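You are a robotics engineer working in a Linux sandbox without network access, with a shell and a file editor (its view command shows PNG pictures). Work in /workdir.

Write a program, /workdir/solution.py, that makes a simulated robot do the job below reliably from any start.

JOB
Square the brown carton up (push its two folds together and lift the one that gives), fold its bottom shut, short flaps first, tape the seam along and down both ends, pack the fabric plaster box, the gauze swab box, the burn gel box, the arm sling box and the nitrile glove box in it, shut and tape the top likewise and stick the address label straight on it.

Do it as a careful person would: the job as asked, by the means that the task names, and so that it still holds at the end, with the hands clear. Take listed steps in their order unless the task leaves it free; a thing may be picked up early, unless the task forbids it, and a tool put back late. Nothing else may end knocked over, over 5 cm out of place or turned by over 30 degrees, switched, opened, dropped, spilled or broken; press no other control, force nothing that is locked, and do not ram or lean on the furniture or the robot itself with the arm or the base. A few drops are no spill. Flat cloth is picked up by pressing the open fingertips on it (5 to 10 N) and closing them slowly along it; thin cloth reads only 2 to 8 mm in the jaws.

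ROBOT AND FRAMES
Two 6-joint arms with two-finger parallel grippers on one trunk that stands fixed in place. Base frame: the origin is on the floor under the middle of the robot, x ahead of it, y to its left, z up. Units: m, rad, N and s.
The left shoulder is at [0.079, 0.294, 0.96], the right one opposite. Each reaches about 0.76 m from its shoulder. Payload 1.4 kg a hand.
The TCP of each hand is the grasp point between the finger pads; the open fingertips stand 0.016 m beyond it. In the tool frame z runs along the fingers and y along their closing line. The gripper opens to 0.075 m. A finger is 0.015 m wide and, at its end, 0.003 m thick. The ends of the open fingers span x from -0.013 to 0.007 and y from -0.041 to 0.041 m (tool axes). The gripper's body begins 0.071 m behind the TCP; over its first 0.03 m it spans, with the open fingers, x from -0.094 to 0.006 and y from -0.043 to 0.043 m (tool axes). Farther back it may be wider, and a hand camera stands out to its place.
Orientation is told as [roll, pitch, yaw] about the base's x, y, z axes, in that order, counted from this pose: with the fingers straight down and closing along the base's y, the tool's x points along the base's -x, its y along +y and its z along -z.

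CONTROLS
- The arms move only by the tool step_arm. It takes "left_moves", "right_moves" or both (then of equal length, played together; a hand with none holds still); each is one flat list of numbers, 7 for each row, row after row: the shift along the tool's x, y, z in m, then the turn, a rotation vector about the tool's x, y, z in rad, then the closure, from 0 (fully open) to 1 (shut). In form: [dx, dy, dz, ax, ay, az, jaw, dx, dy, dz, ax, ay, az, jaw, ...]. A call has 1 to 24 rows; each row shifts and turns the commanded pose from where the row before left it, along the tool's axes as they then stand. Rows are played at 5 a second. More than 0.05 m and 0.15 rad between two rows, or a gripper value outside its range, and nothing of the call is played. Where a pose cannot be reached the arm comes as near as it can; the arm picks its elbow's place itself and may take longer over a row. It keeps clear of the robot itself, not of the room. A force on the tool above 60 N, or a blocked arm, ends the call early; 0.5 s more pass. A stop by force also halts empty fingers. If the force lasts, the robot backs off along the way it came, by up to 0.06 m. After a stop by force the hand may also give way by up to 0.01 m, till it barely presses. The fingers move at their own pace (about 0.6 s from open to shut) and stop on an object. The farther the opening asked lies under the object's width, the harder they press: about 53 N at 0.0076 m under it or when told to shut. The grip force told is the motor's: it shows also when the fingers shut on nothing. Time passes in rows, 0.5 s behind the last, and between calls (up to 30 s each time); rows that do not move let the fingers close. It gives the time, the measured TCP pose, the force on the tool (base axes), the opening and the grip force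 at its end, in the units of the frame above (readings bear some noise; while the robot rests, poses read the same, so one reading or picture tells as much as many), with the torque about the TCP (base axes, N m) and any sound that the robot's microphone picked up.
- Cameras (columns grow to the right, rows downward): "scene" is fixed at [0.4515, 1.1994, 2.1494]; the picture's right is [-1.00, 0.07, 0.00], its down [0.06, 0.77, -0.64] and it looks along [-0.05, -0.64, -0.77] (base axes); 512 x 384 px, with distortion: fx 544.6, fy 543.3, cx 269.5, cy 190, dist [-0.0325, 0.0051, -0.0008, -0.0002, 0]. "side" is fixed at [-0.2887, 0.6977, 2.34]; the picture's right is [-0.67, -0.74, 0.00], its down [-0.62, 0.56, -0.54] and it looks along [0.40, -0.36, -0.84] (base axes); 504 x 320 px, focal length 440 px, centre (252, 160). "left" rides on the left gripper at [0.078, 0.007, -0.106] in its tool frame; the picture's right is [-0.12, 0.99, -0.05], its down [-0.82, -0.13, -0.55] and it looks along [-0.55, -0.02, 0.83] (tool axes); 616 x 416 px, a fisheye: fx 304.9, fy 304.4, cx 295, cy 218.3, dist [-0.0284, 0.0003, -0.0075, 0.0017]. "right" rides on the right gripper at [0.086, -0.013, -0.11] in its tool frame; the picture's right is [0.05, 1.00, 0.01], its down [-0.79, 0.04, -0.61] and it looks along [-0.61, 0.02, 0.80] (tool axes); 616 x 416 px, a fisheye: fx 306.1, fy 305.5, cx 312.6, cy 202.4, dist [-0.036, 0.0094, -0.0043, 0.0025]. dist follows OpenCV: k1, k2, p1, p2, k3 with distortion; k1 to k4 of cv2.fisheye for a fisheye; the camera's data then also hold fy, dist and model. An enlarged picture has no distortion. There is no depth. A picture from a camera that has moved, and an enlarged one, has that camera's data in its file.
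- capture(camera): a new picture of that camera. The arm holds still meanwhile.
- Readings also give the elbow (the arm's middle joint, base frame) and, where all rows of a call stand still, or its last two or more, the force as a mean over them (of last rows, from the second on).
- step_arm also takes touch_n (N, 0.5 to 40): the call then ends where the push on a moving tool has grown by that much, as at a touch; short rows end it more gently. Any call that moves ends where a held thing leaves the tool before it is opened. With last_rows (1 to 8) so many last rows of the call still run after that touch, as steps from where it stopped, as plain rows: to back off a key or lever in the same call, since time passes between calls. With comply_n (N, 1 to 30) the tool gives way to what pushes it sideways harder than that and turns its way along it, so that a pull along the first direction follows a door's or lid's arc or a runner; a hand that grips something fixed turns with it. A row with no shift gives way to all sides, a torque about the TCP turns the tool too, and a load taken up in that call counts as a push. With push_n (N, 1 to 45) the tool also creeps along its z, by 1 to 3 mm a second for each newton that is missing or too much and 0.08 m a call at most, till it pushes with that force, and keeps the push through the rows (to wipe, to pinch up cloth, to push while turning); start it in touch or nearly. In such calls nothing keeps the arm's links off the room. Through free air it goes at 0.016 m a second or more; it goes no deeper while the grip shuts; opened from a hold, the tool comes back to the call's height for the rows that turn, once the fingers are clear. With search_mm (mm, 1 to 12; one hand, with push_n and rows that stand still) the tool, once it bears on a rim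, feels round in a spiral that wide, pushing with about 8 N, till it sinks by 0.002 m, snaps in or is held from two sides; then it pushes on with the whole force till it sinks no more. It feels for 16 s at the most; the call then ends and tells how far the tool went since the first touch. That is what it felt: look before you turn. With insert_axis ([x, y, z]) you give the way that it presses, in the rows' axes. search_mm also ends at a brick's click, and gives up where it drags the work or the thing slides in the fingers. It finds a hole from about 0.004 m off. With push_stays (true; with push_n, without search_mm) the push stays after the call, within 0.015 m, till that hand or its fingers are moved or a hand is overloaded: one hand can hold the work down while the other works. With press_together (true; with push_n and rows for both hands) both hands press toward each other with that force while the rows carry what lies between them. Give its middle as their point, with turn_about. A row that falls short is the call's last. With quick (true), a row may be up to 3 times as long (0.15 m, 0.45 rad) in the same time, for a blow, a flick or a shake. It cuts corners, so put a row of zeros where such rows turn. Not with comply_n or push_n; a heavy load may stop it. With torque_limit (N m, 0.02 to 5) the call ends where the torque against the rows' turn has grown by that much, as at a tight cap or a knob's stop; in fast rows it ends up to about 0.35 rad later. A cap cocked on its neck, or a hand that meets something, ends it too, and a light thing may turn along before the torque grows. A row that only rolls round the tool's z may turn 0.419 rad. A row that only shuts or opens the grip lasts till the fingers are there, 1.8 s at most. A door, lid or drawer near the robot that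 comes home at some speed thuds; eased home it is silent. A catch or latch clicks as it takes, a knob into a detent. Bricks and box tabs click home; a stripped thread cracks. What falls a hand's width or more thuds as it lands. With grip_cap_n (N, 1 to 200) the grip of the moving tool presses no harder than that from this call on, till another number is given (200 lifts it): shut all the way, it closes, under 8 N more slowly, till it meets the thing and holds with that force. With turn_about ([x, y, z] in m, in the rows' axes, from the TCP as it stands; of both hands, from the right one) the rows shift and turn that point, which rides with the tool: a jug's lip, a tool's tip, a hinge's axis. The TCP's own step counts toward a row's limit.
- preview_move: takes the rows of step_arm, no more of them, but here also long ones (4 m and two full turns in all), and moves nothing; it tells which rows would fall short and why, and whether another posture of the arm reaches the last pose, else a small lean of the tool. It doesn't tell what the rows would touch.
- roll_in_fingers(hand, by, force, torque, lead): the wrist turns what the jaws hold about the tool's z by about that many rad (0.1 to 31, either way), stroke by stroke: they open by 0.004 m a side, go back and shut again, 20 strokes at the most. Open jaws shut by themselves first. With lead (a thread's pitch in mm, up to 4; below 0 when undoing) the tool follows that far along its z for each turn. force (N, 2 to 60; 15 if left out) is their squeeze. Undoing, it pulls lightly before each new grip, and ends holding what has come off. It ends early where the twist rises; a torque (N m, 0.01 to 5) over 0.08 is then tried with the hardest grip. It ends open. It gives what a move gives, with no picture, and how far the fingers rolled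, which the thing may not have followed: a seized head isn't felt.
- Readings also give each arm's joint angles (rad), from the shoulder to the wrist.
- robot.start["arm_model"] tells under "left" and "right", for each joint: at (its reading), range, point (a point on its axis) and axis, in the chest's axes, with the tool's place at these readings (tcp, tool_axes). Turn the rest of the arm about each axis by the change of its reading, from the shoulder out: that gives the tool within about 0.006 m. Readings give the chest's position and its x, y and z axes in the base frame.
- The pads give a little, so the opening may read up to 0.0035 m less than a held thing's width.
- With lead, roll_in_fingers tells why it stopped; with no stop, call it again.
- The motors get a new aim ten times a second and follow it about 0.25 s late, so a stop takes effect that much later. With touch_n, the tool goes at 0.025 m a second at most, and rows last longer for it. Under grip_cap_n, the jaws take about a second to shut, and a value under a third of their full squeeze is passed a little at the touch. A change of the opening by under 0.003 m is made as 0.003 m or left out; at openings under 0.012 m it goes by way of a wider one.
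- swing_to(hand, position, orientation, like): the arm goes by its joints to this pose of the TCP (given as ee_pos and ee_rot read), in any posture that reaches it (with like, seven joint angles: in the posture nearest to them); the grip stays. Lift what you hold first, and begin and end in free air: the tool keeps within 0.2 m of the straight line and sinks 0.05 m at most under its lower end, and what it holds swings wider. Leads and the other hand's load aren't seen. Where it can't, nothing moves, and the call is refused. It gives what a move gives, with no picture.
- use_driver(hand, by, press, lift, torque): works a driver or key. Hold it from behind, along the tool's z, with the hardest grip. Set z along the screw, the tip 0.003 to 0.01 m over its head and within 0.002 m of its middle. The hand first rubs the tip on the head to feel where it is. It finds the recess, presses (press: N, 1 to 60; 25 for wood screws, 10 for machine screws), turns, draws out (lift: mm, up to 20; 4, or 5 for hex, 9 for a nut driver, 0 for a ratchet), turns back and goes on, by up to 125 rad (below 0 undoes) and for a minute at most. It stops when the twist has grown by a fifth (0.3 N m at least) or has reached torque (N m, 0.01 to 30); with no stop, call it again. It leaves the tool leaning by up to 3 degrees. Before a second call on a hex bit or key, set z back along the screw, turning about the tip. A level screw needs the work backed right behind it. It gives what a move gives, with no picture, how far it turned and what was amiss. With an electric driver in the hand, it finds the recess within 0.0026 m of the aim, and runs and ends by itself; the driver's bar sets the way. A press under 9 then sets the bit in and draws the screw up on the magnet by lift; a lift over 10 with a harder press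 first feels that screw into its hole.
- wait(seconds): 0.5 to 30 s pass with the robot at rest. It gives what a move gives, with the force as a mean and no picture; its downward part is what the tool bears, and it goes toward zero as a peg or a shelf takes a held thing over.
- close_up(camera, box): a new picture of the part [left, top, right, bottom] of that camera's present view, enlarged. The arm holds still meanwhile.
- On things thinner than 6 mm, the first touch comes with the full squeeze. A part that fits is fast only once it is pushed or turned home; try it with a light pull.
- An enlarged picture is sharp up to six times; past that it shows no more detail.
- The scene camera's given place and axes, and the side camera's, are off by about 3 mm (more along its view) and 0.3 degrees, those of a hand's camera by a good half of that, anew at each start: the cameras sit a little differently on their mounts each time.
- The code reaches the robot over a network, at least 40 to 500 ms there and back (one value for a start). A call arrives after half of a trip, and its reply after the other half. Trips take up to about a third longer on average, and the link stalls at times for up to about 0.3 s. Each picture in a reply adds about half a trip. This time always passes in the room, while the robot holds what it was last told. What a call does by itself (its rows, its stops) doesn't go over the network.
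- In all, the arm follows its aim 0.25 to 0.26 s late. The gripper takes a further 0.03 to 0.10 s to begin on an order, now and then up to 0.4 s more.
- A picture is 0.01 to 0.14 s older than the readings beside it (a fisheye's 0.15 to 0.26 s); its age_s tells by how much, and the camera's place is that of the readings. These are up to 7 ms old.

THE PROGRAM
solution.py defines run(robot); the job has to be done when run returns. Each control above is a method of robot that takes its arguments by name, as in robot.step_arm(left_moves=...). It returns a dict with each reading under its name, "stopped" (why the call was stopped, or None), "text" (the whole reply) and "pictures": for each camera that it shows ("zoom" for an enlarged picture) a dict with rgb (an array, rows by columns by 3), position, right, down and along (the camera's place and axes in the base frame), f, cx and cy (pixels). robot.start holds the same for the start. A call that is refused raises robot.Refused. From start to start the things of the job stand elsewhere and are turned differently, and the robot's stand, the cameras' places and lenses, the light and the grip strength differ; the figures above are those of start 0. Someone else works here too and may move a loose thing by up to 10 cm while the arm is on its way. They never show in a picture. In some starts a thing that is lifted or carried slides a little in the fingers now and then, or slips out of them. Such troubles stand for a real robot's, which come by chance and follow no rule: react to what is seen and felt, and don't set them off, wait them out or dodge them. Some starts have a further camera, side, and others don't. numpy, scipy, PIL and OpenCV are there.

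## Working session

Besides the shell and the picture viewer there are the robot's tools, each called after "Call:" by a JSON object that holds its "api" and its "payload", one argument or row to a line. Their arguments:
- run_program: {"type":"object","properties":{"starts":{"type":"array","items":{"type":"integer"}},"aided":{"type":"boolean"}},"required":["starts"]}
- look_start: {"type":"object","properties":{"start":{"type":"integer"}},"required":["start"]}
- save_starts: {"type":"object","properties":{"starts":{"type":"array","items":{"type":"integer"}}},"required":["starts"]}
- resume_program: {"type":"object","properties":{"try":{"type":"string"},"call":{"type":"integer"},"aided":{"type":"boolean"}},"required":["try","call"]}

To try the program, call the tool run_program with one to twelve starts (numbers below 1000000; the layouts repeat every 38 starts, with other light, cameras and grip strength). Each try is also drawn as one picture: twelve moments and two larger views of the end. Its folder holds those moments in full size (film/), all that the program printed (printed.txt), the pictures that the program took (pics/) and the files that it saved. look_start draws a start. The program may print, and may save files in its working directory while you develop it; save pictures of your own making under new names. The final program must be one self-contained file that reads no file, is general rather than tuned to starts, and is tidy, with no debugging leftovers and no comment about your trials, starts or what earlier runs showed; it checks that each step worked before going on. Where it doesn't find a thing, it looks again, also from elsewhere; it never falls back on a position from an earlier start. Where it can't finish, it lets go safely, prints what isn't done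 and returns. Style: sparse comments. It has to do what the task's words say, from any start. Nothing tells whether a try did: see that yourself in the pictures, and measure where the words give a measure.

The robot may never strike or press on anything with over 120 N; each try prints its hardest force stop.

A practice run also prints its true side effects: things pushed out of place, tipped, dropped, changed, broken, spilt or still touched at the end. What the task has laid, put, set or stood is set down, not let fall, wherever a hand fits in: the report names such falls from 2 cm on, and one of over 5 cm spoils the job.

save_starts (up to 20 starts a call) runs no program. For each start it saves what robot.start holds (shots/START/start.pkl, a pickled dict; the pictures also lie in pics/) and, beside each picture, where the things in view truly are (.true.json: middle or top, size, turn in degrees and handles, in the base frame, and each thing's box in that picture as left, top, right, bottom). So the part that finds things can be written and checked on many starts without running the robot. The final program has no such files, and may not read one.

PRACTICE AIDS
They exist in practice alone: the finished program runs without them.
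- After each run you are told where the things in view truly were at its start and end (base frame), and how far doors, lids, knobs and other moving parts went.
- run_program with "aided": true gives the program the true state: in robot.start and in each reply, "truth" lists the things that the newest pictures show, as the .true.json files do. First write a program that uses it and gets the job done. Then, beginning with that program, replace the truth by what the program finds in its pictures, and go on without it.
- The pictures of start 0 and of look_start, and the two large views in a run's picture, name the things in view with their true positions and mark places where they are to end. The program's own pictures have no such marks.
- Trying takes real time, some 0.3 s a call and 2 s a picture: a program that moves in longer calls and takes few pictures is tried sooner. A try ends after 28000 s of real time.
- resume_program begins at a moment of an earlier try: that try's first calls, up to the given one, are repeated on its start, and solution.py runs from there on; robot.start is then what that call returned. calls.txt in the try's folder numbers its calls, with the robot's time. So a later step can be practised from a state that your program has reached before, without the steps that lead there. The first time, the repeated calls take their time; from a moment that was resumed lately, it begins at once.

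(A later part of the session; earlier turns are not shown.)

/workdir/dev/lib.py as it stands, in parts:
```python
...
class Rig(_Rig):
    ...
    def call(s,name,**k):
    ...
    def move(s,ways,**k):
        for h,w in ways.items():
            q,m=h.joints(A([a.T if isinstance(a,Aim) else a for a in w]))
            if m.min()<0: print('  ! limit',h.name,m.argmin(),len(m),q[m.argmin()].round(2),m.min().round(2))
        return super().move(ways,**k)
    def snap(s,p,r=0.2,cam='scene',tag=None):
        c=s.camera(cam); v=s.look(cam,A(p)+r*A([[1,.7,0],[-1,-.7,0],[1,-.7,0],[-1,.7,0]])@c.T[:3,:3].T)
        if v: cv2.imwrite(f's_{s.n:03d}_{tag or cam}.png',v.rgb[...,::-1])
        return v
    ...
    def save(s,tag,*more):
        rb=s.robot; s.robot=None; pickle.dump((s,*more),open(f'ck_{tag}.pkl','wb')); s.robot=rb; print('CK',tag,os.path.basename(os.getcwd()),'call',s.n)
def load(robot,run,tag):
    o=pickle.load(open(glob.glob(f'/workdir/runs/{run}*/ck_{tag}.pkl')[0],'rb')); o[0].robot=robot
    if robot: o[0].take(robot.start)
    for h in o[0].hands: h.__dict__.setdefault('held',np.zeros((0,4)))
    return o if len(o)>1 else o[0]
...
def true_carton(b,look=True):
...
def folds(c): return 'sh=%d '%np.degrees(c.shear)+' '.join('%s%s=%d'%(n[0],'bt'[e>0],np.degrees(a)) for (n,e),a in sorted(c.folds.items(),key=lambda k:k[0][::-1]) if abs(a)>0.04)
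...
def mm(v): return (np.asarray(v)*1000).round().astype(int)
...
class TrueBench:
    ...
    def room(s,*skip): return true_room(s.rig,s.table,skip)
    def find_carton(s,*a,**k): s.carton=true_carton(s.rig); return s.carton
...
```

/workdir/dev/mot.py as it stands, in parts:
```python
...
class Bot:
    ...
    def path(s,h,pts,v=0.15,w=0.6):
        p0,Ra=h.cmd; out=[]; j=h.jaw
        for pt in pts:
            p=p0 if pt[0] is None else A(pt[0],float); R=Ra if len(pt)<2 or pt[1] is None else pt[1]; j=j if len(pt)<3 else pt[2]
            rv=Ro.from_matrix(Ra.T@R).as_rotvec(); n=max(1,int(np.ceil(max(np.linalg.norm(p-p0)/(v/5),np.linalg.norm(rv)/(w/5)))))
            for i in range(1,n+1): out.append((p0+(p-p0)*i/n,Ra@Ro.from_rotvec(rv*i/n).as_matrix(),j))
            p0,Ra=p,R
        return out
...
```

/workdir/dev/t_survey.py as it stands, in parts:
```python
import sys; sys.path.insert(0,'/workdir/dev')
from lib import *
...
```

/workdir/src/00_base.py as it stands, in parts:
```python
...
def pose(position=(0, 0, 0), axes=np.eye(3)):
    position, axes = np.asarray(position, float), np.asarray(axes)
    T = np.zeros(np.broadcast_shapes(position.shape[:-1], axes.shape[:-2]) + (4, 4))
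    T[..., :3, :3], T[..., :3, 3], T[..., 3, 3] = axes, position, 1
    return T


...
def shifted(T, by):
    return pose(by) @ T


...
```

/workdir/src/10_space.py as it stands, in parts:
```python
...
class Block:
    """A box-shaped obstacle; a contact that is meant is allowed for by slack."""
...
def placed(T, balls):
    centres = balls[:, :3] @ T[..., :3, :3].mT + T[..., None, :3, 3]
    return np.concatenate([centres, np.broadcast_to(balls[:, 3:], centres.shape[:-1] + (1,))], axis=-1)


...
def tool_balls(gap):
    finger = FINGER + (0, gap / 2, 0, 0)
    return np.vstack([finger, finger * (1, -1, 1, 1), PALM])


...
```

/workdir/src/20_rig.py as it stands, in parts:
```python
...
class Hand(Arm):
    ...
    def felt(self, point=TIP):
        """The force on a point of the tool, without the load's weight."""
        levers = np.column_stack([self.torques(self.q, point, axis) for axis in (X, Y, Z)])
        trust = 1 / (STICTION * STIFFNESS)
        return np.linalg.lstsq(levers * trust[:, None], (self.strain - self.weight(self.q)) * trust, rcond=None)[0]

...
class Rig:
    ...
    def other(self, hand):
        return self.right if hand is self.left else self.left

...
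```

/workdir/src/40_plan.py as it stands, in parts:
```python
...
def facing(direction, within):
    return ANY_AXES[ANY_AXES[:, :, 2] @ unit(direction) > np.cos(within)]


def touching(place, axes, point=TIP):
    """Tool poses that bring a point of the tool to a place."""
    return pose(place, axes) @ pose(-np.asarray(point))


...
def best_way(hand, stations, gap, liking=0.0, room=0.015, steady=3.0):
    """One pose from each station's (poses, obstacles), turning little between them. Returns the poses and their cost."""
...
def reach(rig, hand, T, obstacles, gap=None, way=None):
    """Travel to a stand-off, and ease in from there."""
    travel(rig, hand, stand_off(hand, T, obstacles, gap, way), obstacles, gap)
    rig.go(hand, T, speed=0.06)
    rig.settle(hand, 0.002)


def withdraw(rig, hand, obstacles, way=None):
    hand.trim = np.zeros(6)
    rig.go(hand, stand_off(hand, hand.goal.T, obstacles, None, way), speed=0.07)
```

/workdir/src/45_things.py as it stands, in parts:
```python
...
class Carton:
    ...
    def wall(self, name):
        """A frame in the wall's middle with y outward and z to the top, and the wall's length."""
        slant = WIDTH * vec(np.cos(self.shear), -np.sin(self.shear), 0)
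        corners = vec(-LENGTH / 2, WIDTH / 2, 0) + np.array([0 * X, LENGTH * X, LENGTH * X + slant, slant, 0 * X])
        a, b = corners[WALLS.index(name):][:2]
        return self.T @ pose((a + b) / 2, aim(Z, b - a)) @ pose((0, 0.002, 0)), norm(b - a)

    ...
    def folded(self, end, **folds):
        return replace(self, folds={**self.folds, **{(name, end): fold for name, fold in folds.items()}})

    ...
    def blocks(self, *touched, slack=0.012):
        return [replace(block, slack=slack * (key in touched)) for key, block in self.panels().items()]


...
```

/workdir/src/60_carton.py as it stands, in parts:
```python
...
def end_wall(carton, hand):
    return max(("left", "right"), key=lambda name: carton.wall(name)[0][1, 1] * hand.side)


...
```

Call:
{"api": "resume_program", "payload": {
  "try": "039_start30",
  "call": 93,
  "aided": true
}}

```text
start 30: the program ran to its end; ended at 144 s after 57 calls; force stops 0; side effects: none; picture: runs/043_start30/film.png
truly, at the start (base frame, m): brown carton middle [0.361, -0.005, 0.746], turned -88.0 degrees; fabric plaster box middle [0.604, -0.515, 0.756], turned -148.0 degrees; brown carton inside top [0.317, -0.007, 0.823], turned -88.0 degrees; gauze swab box middle [0.336, 0.217, 0.762], turned -99.0 degrees; burn gel box middle [0.359, 0.325, 0.758], turned -162.0 degrees; arm sling box middle [0.453, 0.254, 0.758], turned -43.0 degrees; nitrile glove box middle [0.254, -0.473, 0.759], turned 69.0 degrees; address label middle [0.66, 0.171, 0.819], turned -98.0 degrees; red tape gun middle [0.393, -0.344, 0.773], turned -47.0 degrees; brown carton right bottom flap middle [0.282, -0.192, 0.748], turned to -0.0 degrees (shut 90.0, open 0.0); brown carton right wall middle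 [0.367, -0.19, 0.748], turned to 2.0 degrees (shut 90.0, open 0.0); brown carton back bottom flap middle [0.277, -0.157, 0.754], turned to 0.0 degrees (shut 90.0, open 0.0); brown carton back wall middle [0.366, -0.155, 0.754], turned to 178.0 degrees (shut 90.0, open 0.0); brown carton back top flap middle [0.455, -0.152, 0.754], turned to 0.0 degrees (shut 90.0, open 0.0)
truly, at the end (base frame, m): brown carton middle [0.483, -0.034, 0.87], turned 110.0 degrees; fabric plaster box middle [0.604, -0.515, 0.756], turned -148.0 degrees; brown carton inside top [0.411, -0.06, 0.915], turned 110.0 degrees; gauze swab box middle [0.334, 0.222, 0.762], turned -98.0 degrees; burn gel box middle [0.359, 0.325, 0.758], turned -162.0 degrees; arm sling box middle [0.453, 0.254, 0.758], turned -43.0 degrees; nitrile glove box middle [0.254, -0.473, 0.759], turned 69.0 degrees; address label middle [0.66, 0.171, 0.819], turned -98.0 degrees; brown carton back bottom flap middle [0.335, -0.078, 0.959], turned to -1.4 degrees (shut 90.0, open 0.0); brown carton right bottom flap middle [0.372, 0.049, 0.955], turned to 0.0 degrees (shut 90.0, open 0.0); brown carton back wall middle [0.336, -0.078, 0.87], turned to 93.6 degrees (shut 90.0, open 0.0); brown carton left bottom flap middle [0.448, -0.161, 0.955], turned to -0.0 degrees (shut 90.0, open 0.0); brown carton front bottom flap middle [0.483, -0.035, 0.959], turned to 1.0 degrees (shut 90.0, open 0.0); brown carton right wall middle [0.372, 0.049, 0.87], turned to 86.4 degrees (shut 90.0, open 0.0); brown carton left wall middle [0.448, -0.161, 0.87], turned to 86.4 degrees (shut 90.0, open 0.0); brown carton back top flap middle [0.336, -0.078, 0.781], turned to 0.2 degrees (shut 90.0, open 0.0)
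truly, parts that move: brown carton right bottom flap turns from 90 (shut) to 0 (open) degrees: -0 at the start, -0 to -0 on the way, 0 at the end; brown carton right wall turns from 90 (shut) to 0 (open) degrees: 2 at the start, 2 to 88.4 on the way, 86.4 at the end; brown carton back bottom flap turns from 90 (shut) to 0 (open) degrees: 0 at the start, -13.9 to 0.7 on the way, -1.4 at the end; brown carton back wall turns from 90 (shut) to 0 (open) degrees: 178 at the start, 91.6 to 178 on the way, 93.6 at the end; brown carton back top flap turns from 90 (shut) to 0 (open) degrees: 0 at the start, 0 to 0.2 on the way, 0.2 at the end; brown carton right top flap turns from 90 (shut) to 0 (open) degrees: -0 at the start, -0 to -0 on the way, -0 at the end; brown carton left wall turns from 90 (shut) to 0 (open) degrees: 88.4 at the start, 85.2 to 88.4 on the way, 86.4 at the end; brown carton left top flap turns from 90 (shut) to 0 (open) degrees: -0 at the start, -0 to -0 on the way, -0 at the end
20 3.4916668049222714
97 sh=88  c[362 -50 822] x[ 0.02 -1.    0.  ] z[ 1.    0.02 -0.  ] L[-0.2 -0.1  1.2] R[-2.2 -1.1  0.7]
101 sh=88  c[362 -50 822] x[ 0.02 -1.    0.  ] z[ 1.    0.02 -0.  ] L[-0.2 -0.1  1.2] R[-2.5 -1.3 -0.2]
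105 sh=88  c[362 -50 822] x[ 0.02 -1.    0.  ] z[ 1.    0.02 -0.  ] L[-0.2 -0.1  1.2] R[-1.3 -1.1 -0.7]
109 sh=87 bb=-4 c[361 -49 829] x[ 0.01 -1.    0.  ] z[ 1.    0.01 -0.07] L[-0.2 -0.1  1.2] R[ 1.1 -0.3 -0.8]
113 sh=85 bb=-13 c[359 -46 828] x[-0. -1. -0.] z[ 1.   -0.   -0.09] L[-0.2 -0.1  1.2] R[ 1.3 -0.6  1. ]
0.0031
117 sh=85  c[321 -21 963] x[-0.23 -0.93 -0.28] z[ 0.83 -0.03 -0.56] L[-0.2 -0.1  1.2] R[ 1.1  0.2 -1.8]
121 sh=86  c[ 333   -2 1005] x[-0.68 -0.52 -0.51] z[ 0.63 -0.07 -0.77] L[-0.2 -0.1  1.2] R[ 1.  -0.2 -2.5]
125 sh=86  c[369  -4 995] x[-0.89  0.17 -0.42] z[ 0.42 -0.05 -0.91] L[-0.2 -0.2  1.3] R[ 0.4 -0.  -2.8]
129 sh=86 bb=-2 c[416 -59 956] x[-0.36  0.93  0.01] z[ 0.17  0.07 -0.98] L[-0.2 -0.2  1.3] R[-0.6  0.1 -1.8]
133 sh=86 bb=-4 c[419 -58 881] x[-0.35  0.94  0.  ] z[ 0.15  0.06 -0.99] L[-0.2 -0.2  1.3] R[-1.2 -0.4  2.6]
137 sh=86 bb=-4 c[419 -58 881] x[-0.35  0.94  0.  ] z[ 0.15  0.06 -0.99] L[-0.2 -0.2  1.3] R[-1.  -0.3  1. ]
141 sh=86  c[411 -61 870] x[-0.34  0.94 -0.  ] z[ 0.  0. -1.] L[-0.2 -0.2  1.3] R[-0.5  0.2  0.5]
145 sh=86  c[411 -61 870] x[-0.34  0.94 -0.  ] z[ 0.  0. -1.] L[-0.2 -0.2  1.3] R[-0.   0.1 -0.3]
CK up 043_start30 call 150
```

```bash
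cd /workdir
cat > src/65_flaps.py <<'E'


# ---------------------------------------------------------------- flaps

def flap_way(hand, carton, name, end, folds, room, out=0.06):
    """Fingertip poses that push a flap inward through the folds, and their cost."""
    stations = []
    for fold in folds:
        flap = carton.flap(name, end, fold)[0]
        stations.append((touching(at(flap, (0, CARD / 2, out)), facing(-flap[:3, 1], 1.25)),
                         room + TRUNK + carton.folded(end, **{name: fold}).blocks((name, end), slack=0.006)))
    return best_way(hand, stations, 0, room=0.01)
E
cat > solution.py <<'E'
import sys; sys.path.insert(0,'/workdir/dev')
from lib import *
def run(robot):
    b,w=load(robot,'043_start30','up'); c=w.carton; room=w.room()
    angs=np.arange(-15,166,15); W={}
    for h in b.hands:
        t=time.time(); W[h],cost=flap_way(h,c,end_wall(c,h),BOTTOM,rad(angs),room); print(h.name,cost,time.time()-t,[T[:3,2].round(1) for T in W[h][::4]])
    if robot is None: return
    def st(tag,h): k=true_carton(b); print(tag,folds(k),mm(k.T[:3,3]),h.felt().round(1))
    h=b.right; way=W[h]; reach(b,h,way[0],room+c.blocks(),0); at_=0
    for top,back in ((45,0),(90,15),(120,30),(135,45),(165,60)):
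        i,j=list(angs).index(top),list(angs).index(back)
        b.go(h,*way[at_+1:i+1],speed=.06); st('in %d'%top,h)
        b.go(h,*way[j:i][::-1],speed=.06); st('  out',h); at_=j
    b.call('wait',seconds=20); st('wait',h)
    b.go(h,*way[at_+1:],speed=.06); b.call('wait',seconds=10);st('in',h); b.go(h,*way[at_:][::-1],speed=.06); st('  out',h)
    b.snap(c.T[:3,3],.3)
E
python3 -c "
import solution; solution.run(None)"
```

```text
left 21.811118228679597 0.5108468532562256 [array([ 0.3, -0.7, -0.6]), array([ 0.3, -0.7, -0.6]), array([ 0.1, -0.2, -1. ]), array([ 0.1,  0.2, -1. ])]
right 25.81378648469373 0.4770956039428711 [array([ 0.1,  0.6, -0.8]), array([ 0.1,  0.6, -0.8]), array([ 0.2,  0. , -1. ]), array([ 0.4, -0.2, -0.9])]
```

Call:
{"api": "resume_program", "payload": {
  "try": "043_start30",
  "call": 150,
  "aided": true
}}

```text
start 30: the program ran to its end; ended at 233 s after 46 calls; force stops 0; side effects: none; picture: runs/044_start30/film.png
truly, at the start (base frame, m): brown carton middle [0.361, -0.005, 0.746], turned -88.0 degrees; fabric plaster box middle [0.604, -0.515, 0.756], turned -148.0 degrees; brown carton inside top [0.317, -0.007, 0.823], turned -88.0 degrees; gauze swab box middle [0.336, 0.217, 0.762], turned -99.0 degrees; burn gel box middle [0.359, 0.325, 0.758], turned -162.0 degrees; arm sling box middle [0.453, 0.254, 0.758], turned -43.0 degrees; nitrile glove box middle [0.254, -0.473, 0.759], turned 69.0 degrees; address label middle [0.66, 0.171, 0.819], turned -98.0 degrees; red tape gun middle [0.393, -0.344, 0.773], turned -47.0 degrees; brown carton right bottom flap middle [0.282, -0.192, 0.748], turned to -0.0 degrees (shut 90.0, open 0.0); brown carton right wall middle [0.367, -0.19, 0.748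], turned to 2.0 degrees (shut 90.0, open 0.0); brown carton back bottom flap middle [0.277, -0.157, 0.754], turned to 0.0 degrees (shut 90.0, open 0.0); brown carton back wall middle [0.366, -0.155, 0.754], turned to 178.0 degrees (shut 90.0, open 0.0); brown carton back top flap middle [0.455, -0.152, 0.754], turned to 0.0 degrees (shut 90.0, open 0.0)
truly, at the end (base frame, m): brown carton middle [0.457, 0.099, 0.87], turned 105.0 degrees; fabric plaster box middle [0.604, -0.515, 0.756], turned -148.0 degrees; brown carton inside top [0.383, 0.079, 0.915], turned 105.0 degrees; gauze swab box middle [0.331, 0.232, 0.762], turned -93.0 degrees; burn gel box middle [0.359, 0.325, 0.758], turned -162.0 degrees; arm sling box middle [0.453, 0.254, 0.758], turned -43.0 degrees; nitrile glove box middle [0.254, -0.473, 0.759], turned 69.0 degrees; address label middle [0.66, 0.171, 0.819], turned -98.0 degrees; brown carton left bottom flap middle [0.408, -0.007, 0.952], turned to 22.8 degrees (shut 90.0, open 0.0); brown carton left wall middle [0.411, -0.021, 0.87], turned to 83.8 degrees (shut 90.0, open 0.0); brown carton left top flap middle [0.411, -0.021, 0.785], turned to -0.0 degrees (shut 90.0, open 0.0); brown carton front bottom flap middle [0.458, 0.1, 0.959], turned to -1.5 degrees (shut 90.0, open 0.0); brown carton back bottom flap middle [0.305, 0.074, 0.959], turned to -1.4 degrees (shut 90.0, open 0.0); brown carton back wall middle [0.305, 0.074, 0.87], turned to 96.2 degrees (shut 90.0, open 0.0); carton leaflet middle [0.653, -0.125, 0.876], turned -96.0 degrees; brown carton front top flap middle [0.456, 0.099, 0.781], turned to 1.0 degrees (shut 90.0, open 0.0)
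truly, parts that move: brown carton right bottom flap turns from 90 (shut) to 0 (open) degrees: -0 at the start, -0 to -0 on the way, 0 at the end; brown carton right wall turns from 90 (shut) to 0 (open) degrees: 2 at the start, 2 to 88.4 on the way, 86.4 at the end; brown carton back bottom flap turns from 90 (shut) to 0 (open) degrees: 0 at the start, -13.9 to 0.7 on the way, -1.4 at the end; brown carton back wall turns from 90 (shut) to 0 (open) degrees: 178 at the start, 91.6 to 178 on the way, 96.2 at the end; brown carton back top flap turns from 90 (shut) to 0 (open) degrees: 0 at the start, -1.5 to 0.2 on the way, -1.5 at the end; brown carton right top flap turns from 90 (shut) to 0 (open) degrees: -0 at the start, -0 to -0 on the way, -0 at the end; brown carton left wall turns from 90 (shut) to 0 (open) degrees: 88.4 at the start, 83.4 to 88.4 on the way, 83.8 at the end; brown carton left top flap turns from 90 (shut) to 0 (open) degrees: -0 at the start, -0 to -0 on the way, -0 at the end
left 21.811118228679597 0.5437233448028564 [array([ 0.3, -0.7, -0.6]), array([ 0.3, -0.7, -0.6]), array([ 0.1, -0.2, -1. ]), array([ 0.1,  0.2, -1. ])]
right 25.81378648469373 0.4963414669036865 [array([ 0.1,  0.6, -0.8]), array([ 0.1,  0.6, -0.8]), array([ 0.2,  0. , -1. ]), array([ 0.4, -0.2, -0.9])]
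in 45 sh=86  [397 -10 870] [-0.4 -0.6  0.7]
  out sh=86  [397 -10 870] [ 0.7  0.5 -1.1]
in 90 sh=83 lb=6 [387  48 870] [-0.3  0.9  1.1]
  out sh=83  [386  51 870] [-0.4 -0.2  0.3]
in 120 sh=84 lb=47 ft=2 [392  49 875] [-1.3  3.4  2.6]
  out sh=85 lb=22 [389  54 870] [-0.1 -0.2  0.3]
in 135 sh=83 lb=24 [385  73 870] [ 0.2 -0.  -0.7]
  out sh=83 lb=22 [385  76 870] [-0.5 -0.5  0.6]
in 165 sh=83 lb=22 [385  77 870] [ 0.4 -0.2 -0.7]
  out sh=83 lb=22 [384  78 870] [-0.2 -0.2  0.3]
wait sh=83 lb=22 [384  78 870] [-0.2 -0.2  0.1]
in sh=83 lb=22 [384  78 870] [ 0.4  0.1 -0.5]
  out sh=83 lb=22 [383  79 870] [ 0.2  0.1 -0.5]
```

```bash
cd /workdir
cat > src/65_flaps.py <<'E'


# ---------------------------------------------------------------- flaps

def on_flap(flap, axes, out):
    """Poses of shut fingers that bear on a flap's outer face or, reaching over it, on its edge."""
    T = touching(at(flap, (0, 0, out)), axes)
    balls = placed(inv(flap) @ T, tool_balls(0)[np.r_[:24, len(FINGER):len(FINGER) + 24]])
    beyond = np.maximum(balls[..., 2] - FLAP, 0)
    sunk = np.where(beyond < balls[..., 3], np.sqrt(np.abs(balls[..., 3] ** 2 - beyond ** 2)) - balls[..., 1], 0).max(axis=1)
    return shifted(T, (sunk[:, None] + CARD / 2) * flap[:3, 1])[sunk < 0.035]


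def flap_way(hand, carton, names, end, folds, room, out):
    """Fingertip poses that push the first of two opposite flaps through the folds, and their cost."""
    stations = []
    for fold in folds:
        flap = carton.flap(names[0], end, fold)[0]
        both = carton.folded(end, **dict.fromkeys(names, fold))
        stations.append((on_flap(flap, facing(-flap[:3, 1], 1.1 + max(1.2 - fold, 0)), out),
                         room + TRUNK + both.blocks((names[0], end), slack=0.006)))
    return best_way(hand, stations, 0, room=0.01)


def fence(carton, hand, beyond):
    """Keeps a hand to its own end of the carton, above the flaps."""
    toward = carton.wall(end_wall(carton, hand))[0][:3, 1]
    return Block(pose(carton.T[:3, 3] - (0.1 + beyond) * toward + 0.3 * Z, aim(Z, toward)), (0.2, 0.6, 0.42))
E
cat > solution.py <<'E'
import sys; sys.path.insert(0,'/workdir/dev')
from lib import *
def run(robot):
    b,w=load(robot,'043_start30','up'); c=w.carton; room=w.room()
    angs=np.arange(-15,151,15); W={}
    for h in b.hands:
        t=time.time(); W[h],cost=flap_way(h,c,(end_wall(c,h),end_wall(c,b.other(h))),BOTTOM,rad(angs),room+[fence(c,h,0)],0.05); print(h.name,cost,time.time()-t,[T[:3,2].round(1) for T in W[h][::3]])
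    if robot is None: return
    def st(tag): k=true_carton(b); print(tag,folds(k),mm(k.T[:3,3]),b.left.felt().round(1),b.right.felt().round(1))
    for h in b.hands[::-1]: reach(b,h,W[h][0],room+c.blocks(),0)
    def go(i,j): b.move({h:W[h][i+1:j+1] if j>i else W[h][j:i][::-1] for h in W},speed=.06)
    at_=0
    for top,back in ((45,0),(90,15),(105,30),(120,30),(135,45),(150,60)):
        i,j=list(angs).index(top),list(angs).index(back)
        go(at_,i); st('in %d'%top); go(i,j); st('  out'); at_=j
    b.call('wait',seconds=20); st('wait')
    go(j,i); b.call('wait',seconds=10);st('in'); b.snap(c.T[:3,3]+.1*Z,.3); go(i,j); st('  out'); b.call('wait',seconds=20); st('wait')
    for h in b.hands: withdraw(b,h,room+c.blocks())
    w.find_carton(); b.save('sf',w)
E
python3 -c "
import solution; solution.run(None)"
```

```text
left 136.94987351268952 0.5106551647186279 [array([ 0.4, -0.2, -0.9]), array([ 0.4, -0.2, -0.9]), array([ 0.4, -0.2, -0.9]), array([ 0.4, -0.2, -0.9])]
right 228.03259761546218 0.4717121124267578 [array([ 0.4,  0.2, -0.9]), array([ 0.4,  0.2, -0.9]), array([ 0.4,  0.2, -0.9]), array([ 0.4,  0.2, -0.9])]
```

```bash
cd /workdir && ls && wc -l src/*.py dev/*.py && cat src/00_base.py src/10_space.py
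```

```text
dev
pics
runs
shots
solution.py
src
start0
view
  214 src/00_base.py
   70 src/10_space.py
  218 src/20_rig.py
  179 src/30_calib.py
  141 src/40_plan.py
   62 src/45_things.py
   78 src/55_square.py
  113 src/60_carton.py
   28 src/65_flaps.py
   25 dev/an.py
   27 dev/an2.py
   65 dev/ba.py
   52 dev/kin.py
   28 dev/layouts.py
  137 dev/lib.py
   65 dev/mot.py
   14 dev/t.py
   24 dev/t_cal.py
   17 dev/t_cal2.py
    5 dev/t_survey.py
   18 dev/up.py
 1580 total
"""Erect a carton, tape its bottom, pack five boxes, tape its top and label it."""
from dataclasses import dataclass, field, replace
from itertools import product

import cv2
import numpy as np
from scipy import sparse
from scipy.ndimage import map_coordinates
from scipy.optimize import least_squares
from scipy.sparse.csgraph import connected_components, dijkstra
from scipy.spatial.distance import cdist
from scipy.spatial.transform import Rotation

X, Y, Z = np.eye(3)
DOWN = np.diag([-1.0, 1.0, -1.0])
rad = np.radians


class Failed(Exception):
    """A step could not be done."""


# ---------------------------------------------------------------- geometry

def vec(*values):
    return np.array(values, float)


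def norm(v):
    return np.sqrt(np.einsum("...i,...i", v, v))


def unit(v):
    return np.asarray(v, float) / np.maximum(norm(v), 1e-12)[..., None]


def wrap(angle, period=2 * np.pi):
    return (angle + period / 2) % period - period / 2


def skew(v):
    return np.cross(np.eye(3), np.asarray(v, float)[..., None, :])


def turn(axis, angle):
    k = skew(axis)
    angle = np.asarray(angle, float)[..., None, None]
    return np.eye(3) + np.sin(angle) * k + (1 - np.cos(angle)) * (k @ k)


def exp(rotvec):
    return Rotation.from_rotvec(rotvec).as_matrix()


def log(matrix):
    return Rotation.from_matrix(matrix).as_rotvec()


def aim(z, x):
    """Axes with the given z, and x as near the given one as can be."""
    z = unit(z)
    x = unit(x - z * np.dot(x, z))
    return np.column_stack([x, np.cross(z, x), z])


def pose(position=(0, 0, 0), axes=np.eye(3)):
    position, axes = np.asarray(position, float), np.asarray(axes)
    T = np.zeros(np.broadcast_shapes(position.shape[:-1], axes.shape[:-2]) + (4, 4))
    T[..., :3, :3], T[..., :3, 3], T[..., 3, 3] = axes, position, 1
    return T


def inv(T):
    return np.linalg.inv(T)


def at(T, points):
    return np.asarray(points, float) @ T[:3, :3].T + T[:3, 3]


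def shifted(T, by):
    return pose(by) @ T


def turned(T, point, axis, angle):
    return pose(point, turn(axis, angle)) @ pose(-point) @ T


def yaw_of(v):
    return np.arctan2(v[1], v[0])


def apart(A, B):
    return norm(B[:3, 3] - A[:3, 3]), norm(log(A[:3, :3].T @ B[:3, :3]))


def between(A, B, share):
    share = np.asarray(share, float)[..., None]
    return pose(A[:3, 3] + share * (B[:3, 3] - A[:3, 3]), A[:3, :3] @ exp(share * log(A[:3, :3].T @ B[:3, :3])))


# ---------------------------------------------------------------- cameras

class View:
    """A picture with its lens and its camera's pose."""

    def __init__(self, name, data):
        self.name, self.rgb = name, np.asarray(data["rgb"], np.uint8)
        self.f = vec(data["f"], data.get("fy", data["f"]))
        self.c = vec(data["cx"], data["cy"])
        self.model, self.dist = data.get("model"), data.get("dist")
        self.size = vec(*self.rgb.shape[1::-1])
        u, _, v = np.linalg.svd(np.column_stack([data["right"], data["down"], data["along"]]))
        self.told = self.T = pose(data["position"], u @ v)

    def _stretch(self, angle):
        return np.polyval(np.r_[self.dist[3::-1], 1], angle * angle)

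    def pixels(self, points):
        v = (np.asarray(points, float) - self.T[:3, 3]) @ self.T[:3, :3]
        if self.model == "fisheye":
            angle = np.minimum(np.arctan2(norm(v[..., :2]), v[..., 2]), 1.5)
            xy = unit(v[..., :2]) * (angle * self._stretch(angle))[..., None]
        else:
            xy = v[..., :2] / np.maximum(v[..., 2:], 1e-3)
            if self.model:
                k1, k2, p1, p2, k3 = self.dist
                r2 = np.minimum(norm(xy) ** 2, 2)[..., None]
                xy = xy * (1 + r2 * (k1 + r2 * (k2 + r2 * k3)) + 2 * xy @ vec(p2, p1)[:, None]) + r2 * vec(p2, p1)
        return xy * self.f + self.c

    def own_rays(self, pixels):
        xy = (np.asarray(pixels, float).reshape(-1, 2) - self.c) / self.f
        if self.model == "fisheye":
            angle = norm(xy)
            for _ in range(8):
                angle = norm(xy) / self._stretch(np.minimum(angle, 1.5))
            return np.column_stack([unit(xy) * np.sin(angle)[:, None], np.cos(angle)])
        if self.model:
            xy = cv2.undistortPoints(xy[:, None], np.eye(3), np.asarray(self.dist, float))[:, 0]
        return unit(np.column_stack([xy, np.ones(len(xy))]))

    def on_plane(self, pixels, point, normal=Z):
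        rays = self.own_rays(pixels) @ self.T[:3, :3].T
        return self.T[:3, 3] + rays * ((point - self.T[:3, 3]) @ normal / (rays @ normal))[:, None]

    def shows(self, pixels, border=2):
        inside = np.all((pixels >= border) & (pixels <= self.size - 1 - border), axis=-1)
        if self.model == "fisheye":
            inside &= norm((pixels - self.c) / self.f) < 0.98
        return inside


# ---------------------------------------------------------------- arm model

UPPER, FORE, FORE_BEND, WRIST = 0.264, 0.25224, 0.24017, 0.074
WRIST_TO_TCP = vec(0.044, 0, 0.1663)
LOW = vec(-2.58, -1.535, 0.035, -1.535, -1.535, -2.059)
HIGH = vec(2.58, 2.059, 3.054, 1.535, 1.535, 2.059)
USUAL = vec(0, 0.2, 1.7, 1.24, 0, 0)
STIFFNESS = vec(80, 80, 80, 10, 10, 10)
STICTION = vec(0.005, 0.016, 0.014, 0.010, 0.0075, 0.009)
FLEX = vec(0.001, 0.001, 0.001, 0.011, 0.015, 0.015)


class Arm:
    """Kinematics of one arm; all methods take stacks of poses or joint angles."""

    def __init__(self, base):
        self.base = base

    def links(self, q):
        """Frames at shoulder, elbow, first and second wrist joint, the roll joint and the TCP."""
        q = np.moveaxis(np.asarray(q, float), -1, 0)
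        shoulder = pose(self.base, turn(Z, q[0])) @ pose((0.02, 0, 0), turn(Y, q[1]))
        elbow = shoulder @ pose((0, 0, UPPER), turn(Y, q[2]))
        pitch = elbow @ pose((-0.06, 0, 0.245), turn(Y, q[3]))
        swing = pitch @ pose((0, 0, WRIST), turn(X, q[4]))
        roll = swing @ pose(axes=turn(Z, q[5]))
        return shoulder, elbow, pitch, swing, roll, roll @ pose(WRIST_TO_TCP)

    def tool(self, q):
        return self.links(q)[-1]

    def joints(self, T):
        """Joint angles for tool poses, and their least distance from a limit."""
        w = T[..., :3, 3] - T[..., :3, :3] @ WRIST_TO_TCP - self.base
        q1 = np.arctan2(w[..., 1], w[..., 0])
        M = turn(Z, -q1) @ T[..., :3, :3]
        pitch = wrap(np.arctan2(M[..., 0, 2], M[..., 2, 2]) - 2.4) + 2.4
        x = norm(w[..., :2]) - 0.02 - WRIST * np.sin(pitch)
        z = w[..., 2] - WRIST * np.cos(pitch)
        reach = np.hypot(x, z)
        bend = np.arccos(np.clip((reach ** 2 - UPPER ** 2 - FORE ** 2) / (2 * UPPER * FORE), -1, 1))
        q2 = np.arctan2(x, z) - np.arctan2(FORE * np.sin(bend), UPPER + FORE * np.cos(bend))
        q3 = bend + FORE_BEND
        q = np.stack([q1, q2, q3, pitch - q2 - q3, np.arcsin(np.clip(-M[..., 1, 2], -1, 1)),
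                      np.arctan2(M[..., 1, 0], M[..., 1, 1])], axis=-1)
        return q, np.minimum(np.minimum(q - LOW, HIGH - q).min(axis=-1), (UPPER + FORE - reach) * 10)

    def torques(self, q, point, force):
        """Joint torques of a force at a point given in tool axes."""
        *frames, tcp = self.links(q)
        axes = [Z] + [F[:3, k] for F, k in zip(frames, (1, 1, 1, 0, 2))]
        places = [self.base] + [F[:3, 3] for F in frames]
        return np.sum(np.cross(at(tcp, point) - places, force) * axes, axis=1)

    def own_weight(self, q):
        """Rough joint torques of the arm's own weight."""
        _, elbow, pitch, _, _, tcp = self.links(q)
        masses = ((1.2, elbow[:3, 3], 2), (1.37, pitch[:3, 3], 3), (0.5, at(pitch, (-0.05, 0, 0.11)), 4),
                  (0.55, at(tcp, (-0.044, 0, -0.09)), 6))
        return sum(self.torques(q, at(inv(tcp), place), -9.81 * mass * Z) * (np.arange(6) < joints)
                   for mass, place, joints in masses)


# ---------------------------------------------------------------- clearance

@dataclass
class Block:
    """A box-shaped obstacle; a contact that is meant is allowed for by slack."""
    T: np.ndarray
    size: np.ndarray
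    slack: float = 0.0

    def distance(self, points):
        d = np.abs((points - self.T[:3, 3]) @ self.T[:3, :3]) - np.asarray(self.size) / 2
        return norm(np.maximum(d, 0)) + np.minimum(d.max(axis=-1), 0) + self.slack

    @property
    def corners(self):
        return at(self.T, np.array(list(product((-0.5, 0.5), repeat=3))) * self.size)


@dataclass
class Cluster:
    """An obstacle made of balls, each as x, y, z and radius."""
    balls: np.ndarray

    def distance(self, points):
        return (cdist(points.reshape(-1, 3), self.balls[:, :3]) - self.balls[:, 3]).min(axis=1).reshape(points.shape[:-1])


def string(start, end, radius, count):
    return np.linspace(vec(*start, radius), vec(*end, radius), count)


def placed(T, balls):
    centres = balls[:, :3] @ T[..., :3, :3].mT + T[..., None, :3, 3]
    return np.concatenate([centres, np.broadcast_to(balls[:, 3:], centres.shape[:-1] + (1,))], axis=-1)


# z, thickness and the x of the back edge
SECTIONS = ((0.0145, 0.003, -0.008), (0.009, 0.004, -0.014), (0.003, 0.005, -0.019), (-0.004, 0.007, -0.025),
            (-0.012, 0.011, -0.032), (-0.022, 0.015, -0.039), (-0.033, 0.019, -0.05), (-0.046, 0.023, -0.072),
            (-0.06, 0.026, -0.098))
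FINGER = np.vstack([string((back + t / 2, t / 2, z), (0.007 - t / 2, t / 2, z), t / 2, 4) for z, t, back in SECTIONS])
PALM = np.vstack([string((-0.088, y, -0.083), (-0.005, y, -0.083), 0.015, 5) for y in (-0.033, 0, 0.033)]
                 + [string((-0.044, 0, -0.11), (-0.044, 0, -0.18), 0.036, 3),
                    string((0.005, 0, -0.128), (0.065, 0, -0.122), 0.012, 4), [(0.087, 0, -0.118, 0.026)]])
LIMBS = (string((0, 0, 0.09), (0, 0, UPPER), 0.048, 4), string((-0.055, 0, 0.05), (-0.06, 0, 0.245), 0.042, 5),
         np.vstack([string((-0.04, 0, WRIST), (-0.075, 0, WRIST), 0.036, 2), [(-0.055, 0, 0.03, 0.036)]]))


def tool_balls(gap):
    finger = FINGER + (0, gap / 2, 0, 0)
    return np.vstack([finger, finger * (1, -1, 1, 1), PALM])


def clearance(balls, obstacles, enough=0.05):
    """Least distance between each set of balls and the obstacles."""
    least = np.full(len(balls), enough)
    leaders = np.arange(balls.shape[1]) // 6 * 6
    reach = np.maximum.reduceat(norm(balls[..., :3] - balls[:, leaders, :3]) + balls[..., 3], leaders[::6], axis=1)
    for obstacle in obstacles:
        near = obstacle.distance(balls[:, ::6, :3]) - reach < least[:, None]
        if near.any():
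            sets, which = np.nonzero(near[:, leaders // 6])
            np.minimum.at(least, sets, obstacle.distance(balls[sets, which, :3]) - balls[sets, which, 3])
    return least


def eased(blocks, slack):
    return [replace(block, slack=slack) for block in blocks]
```

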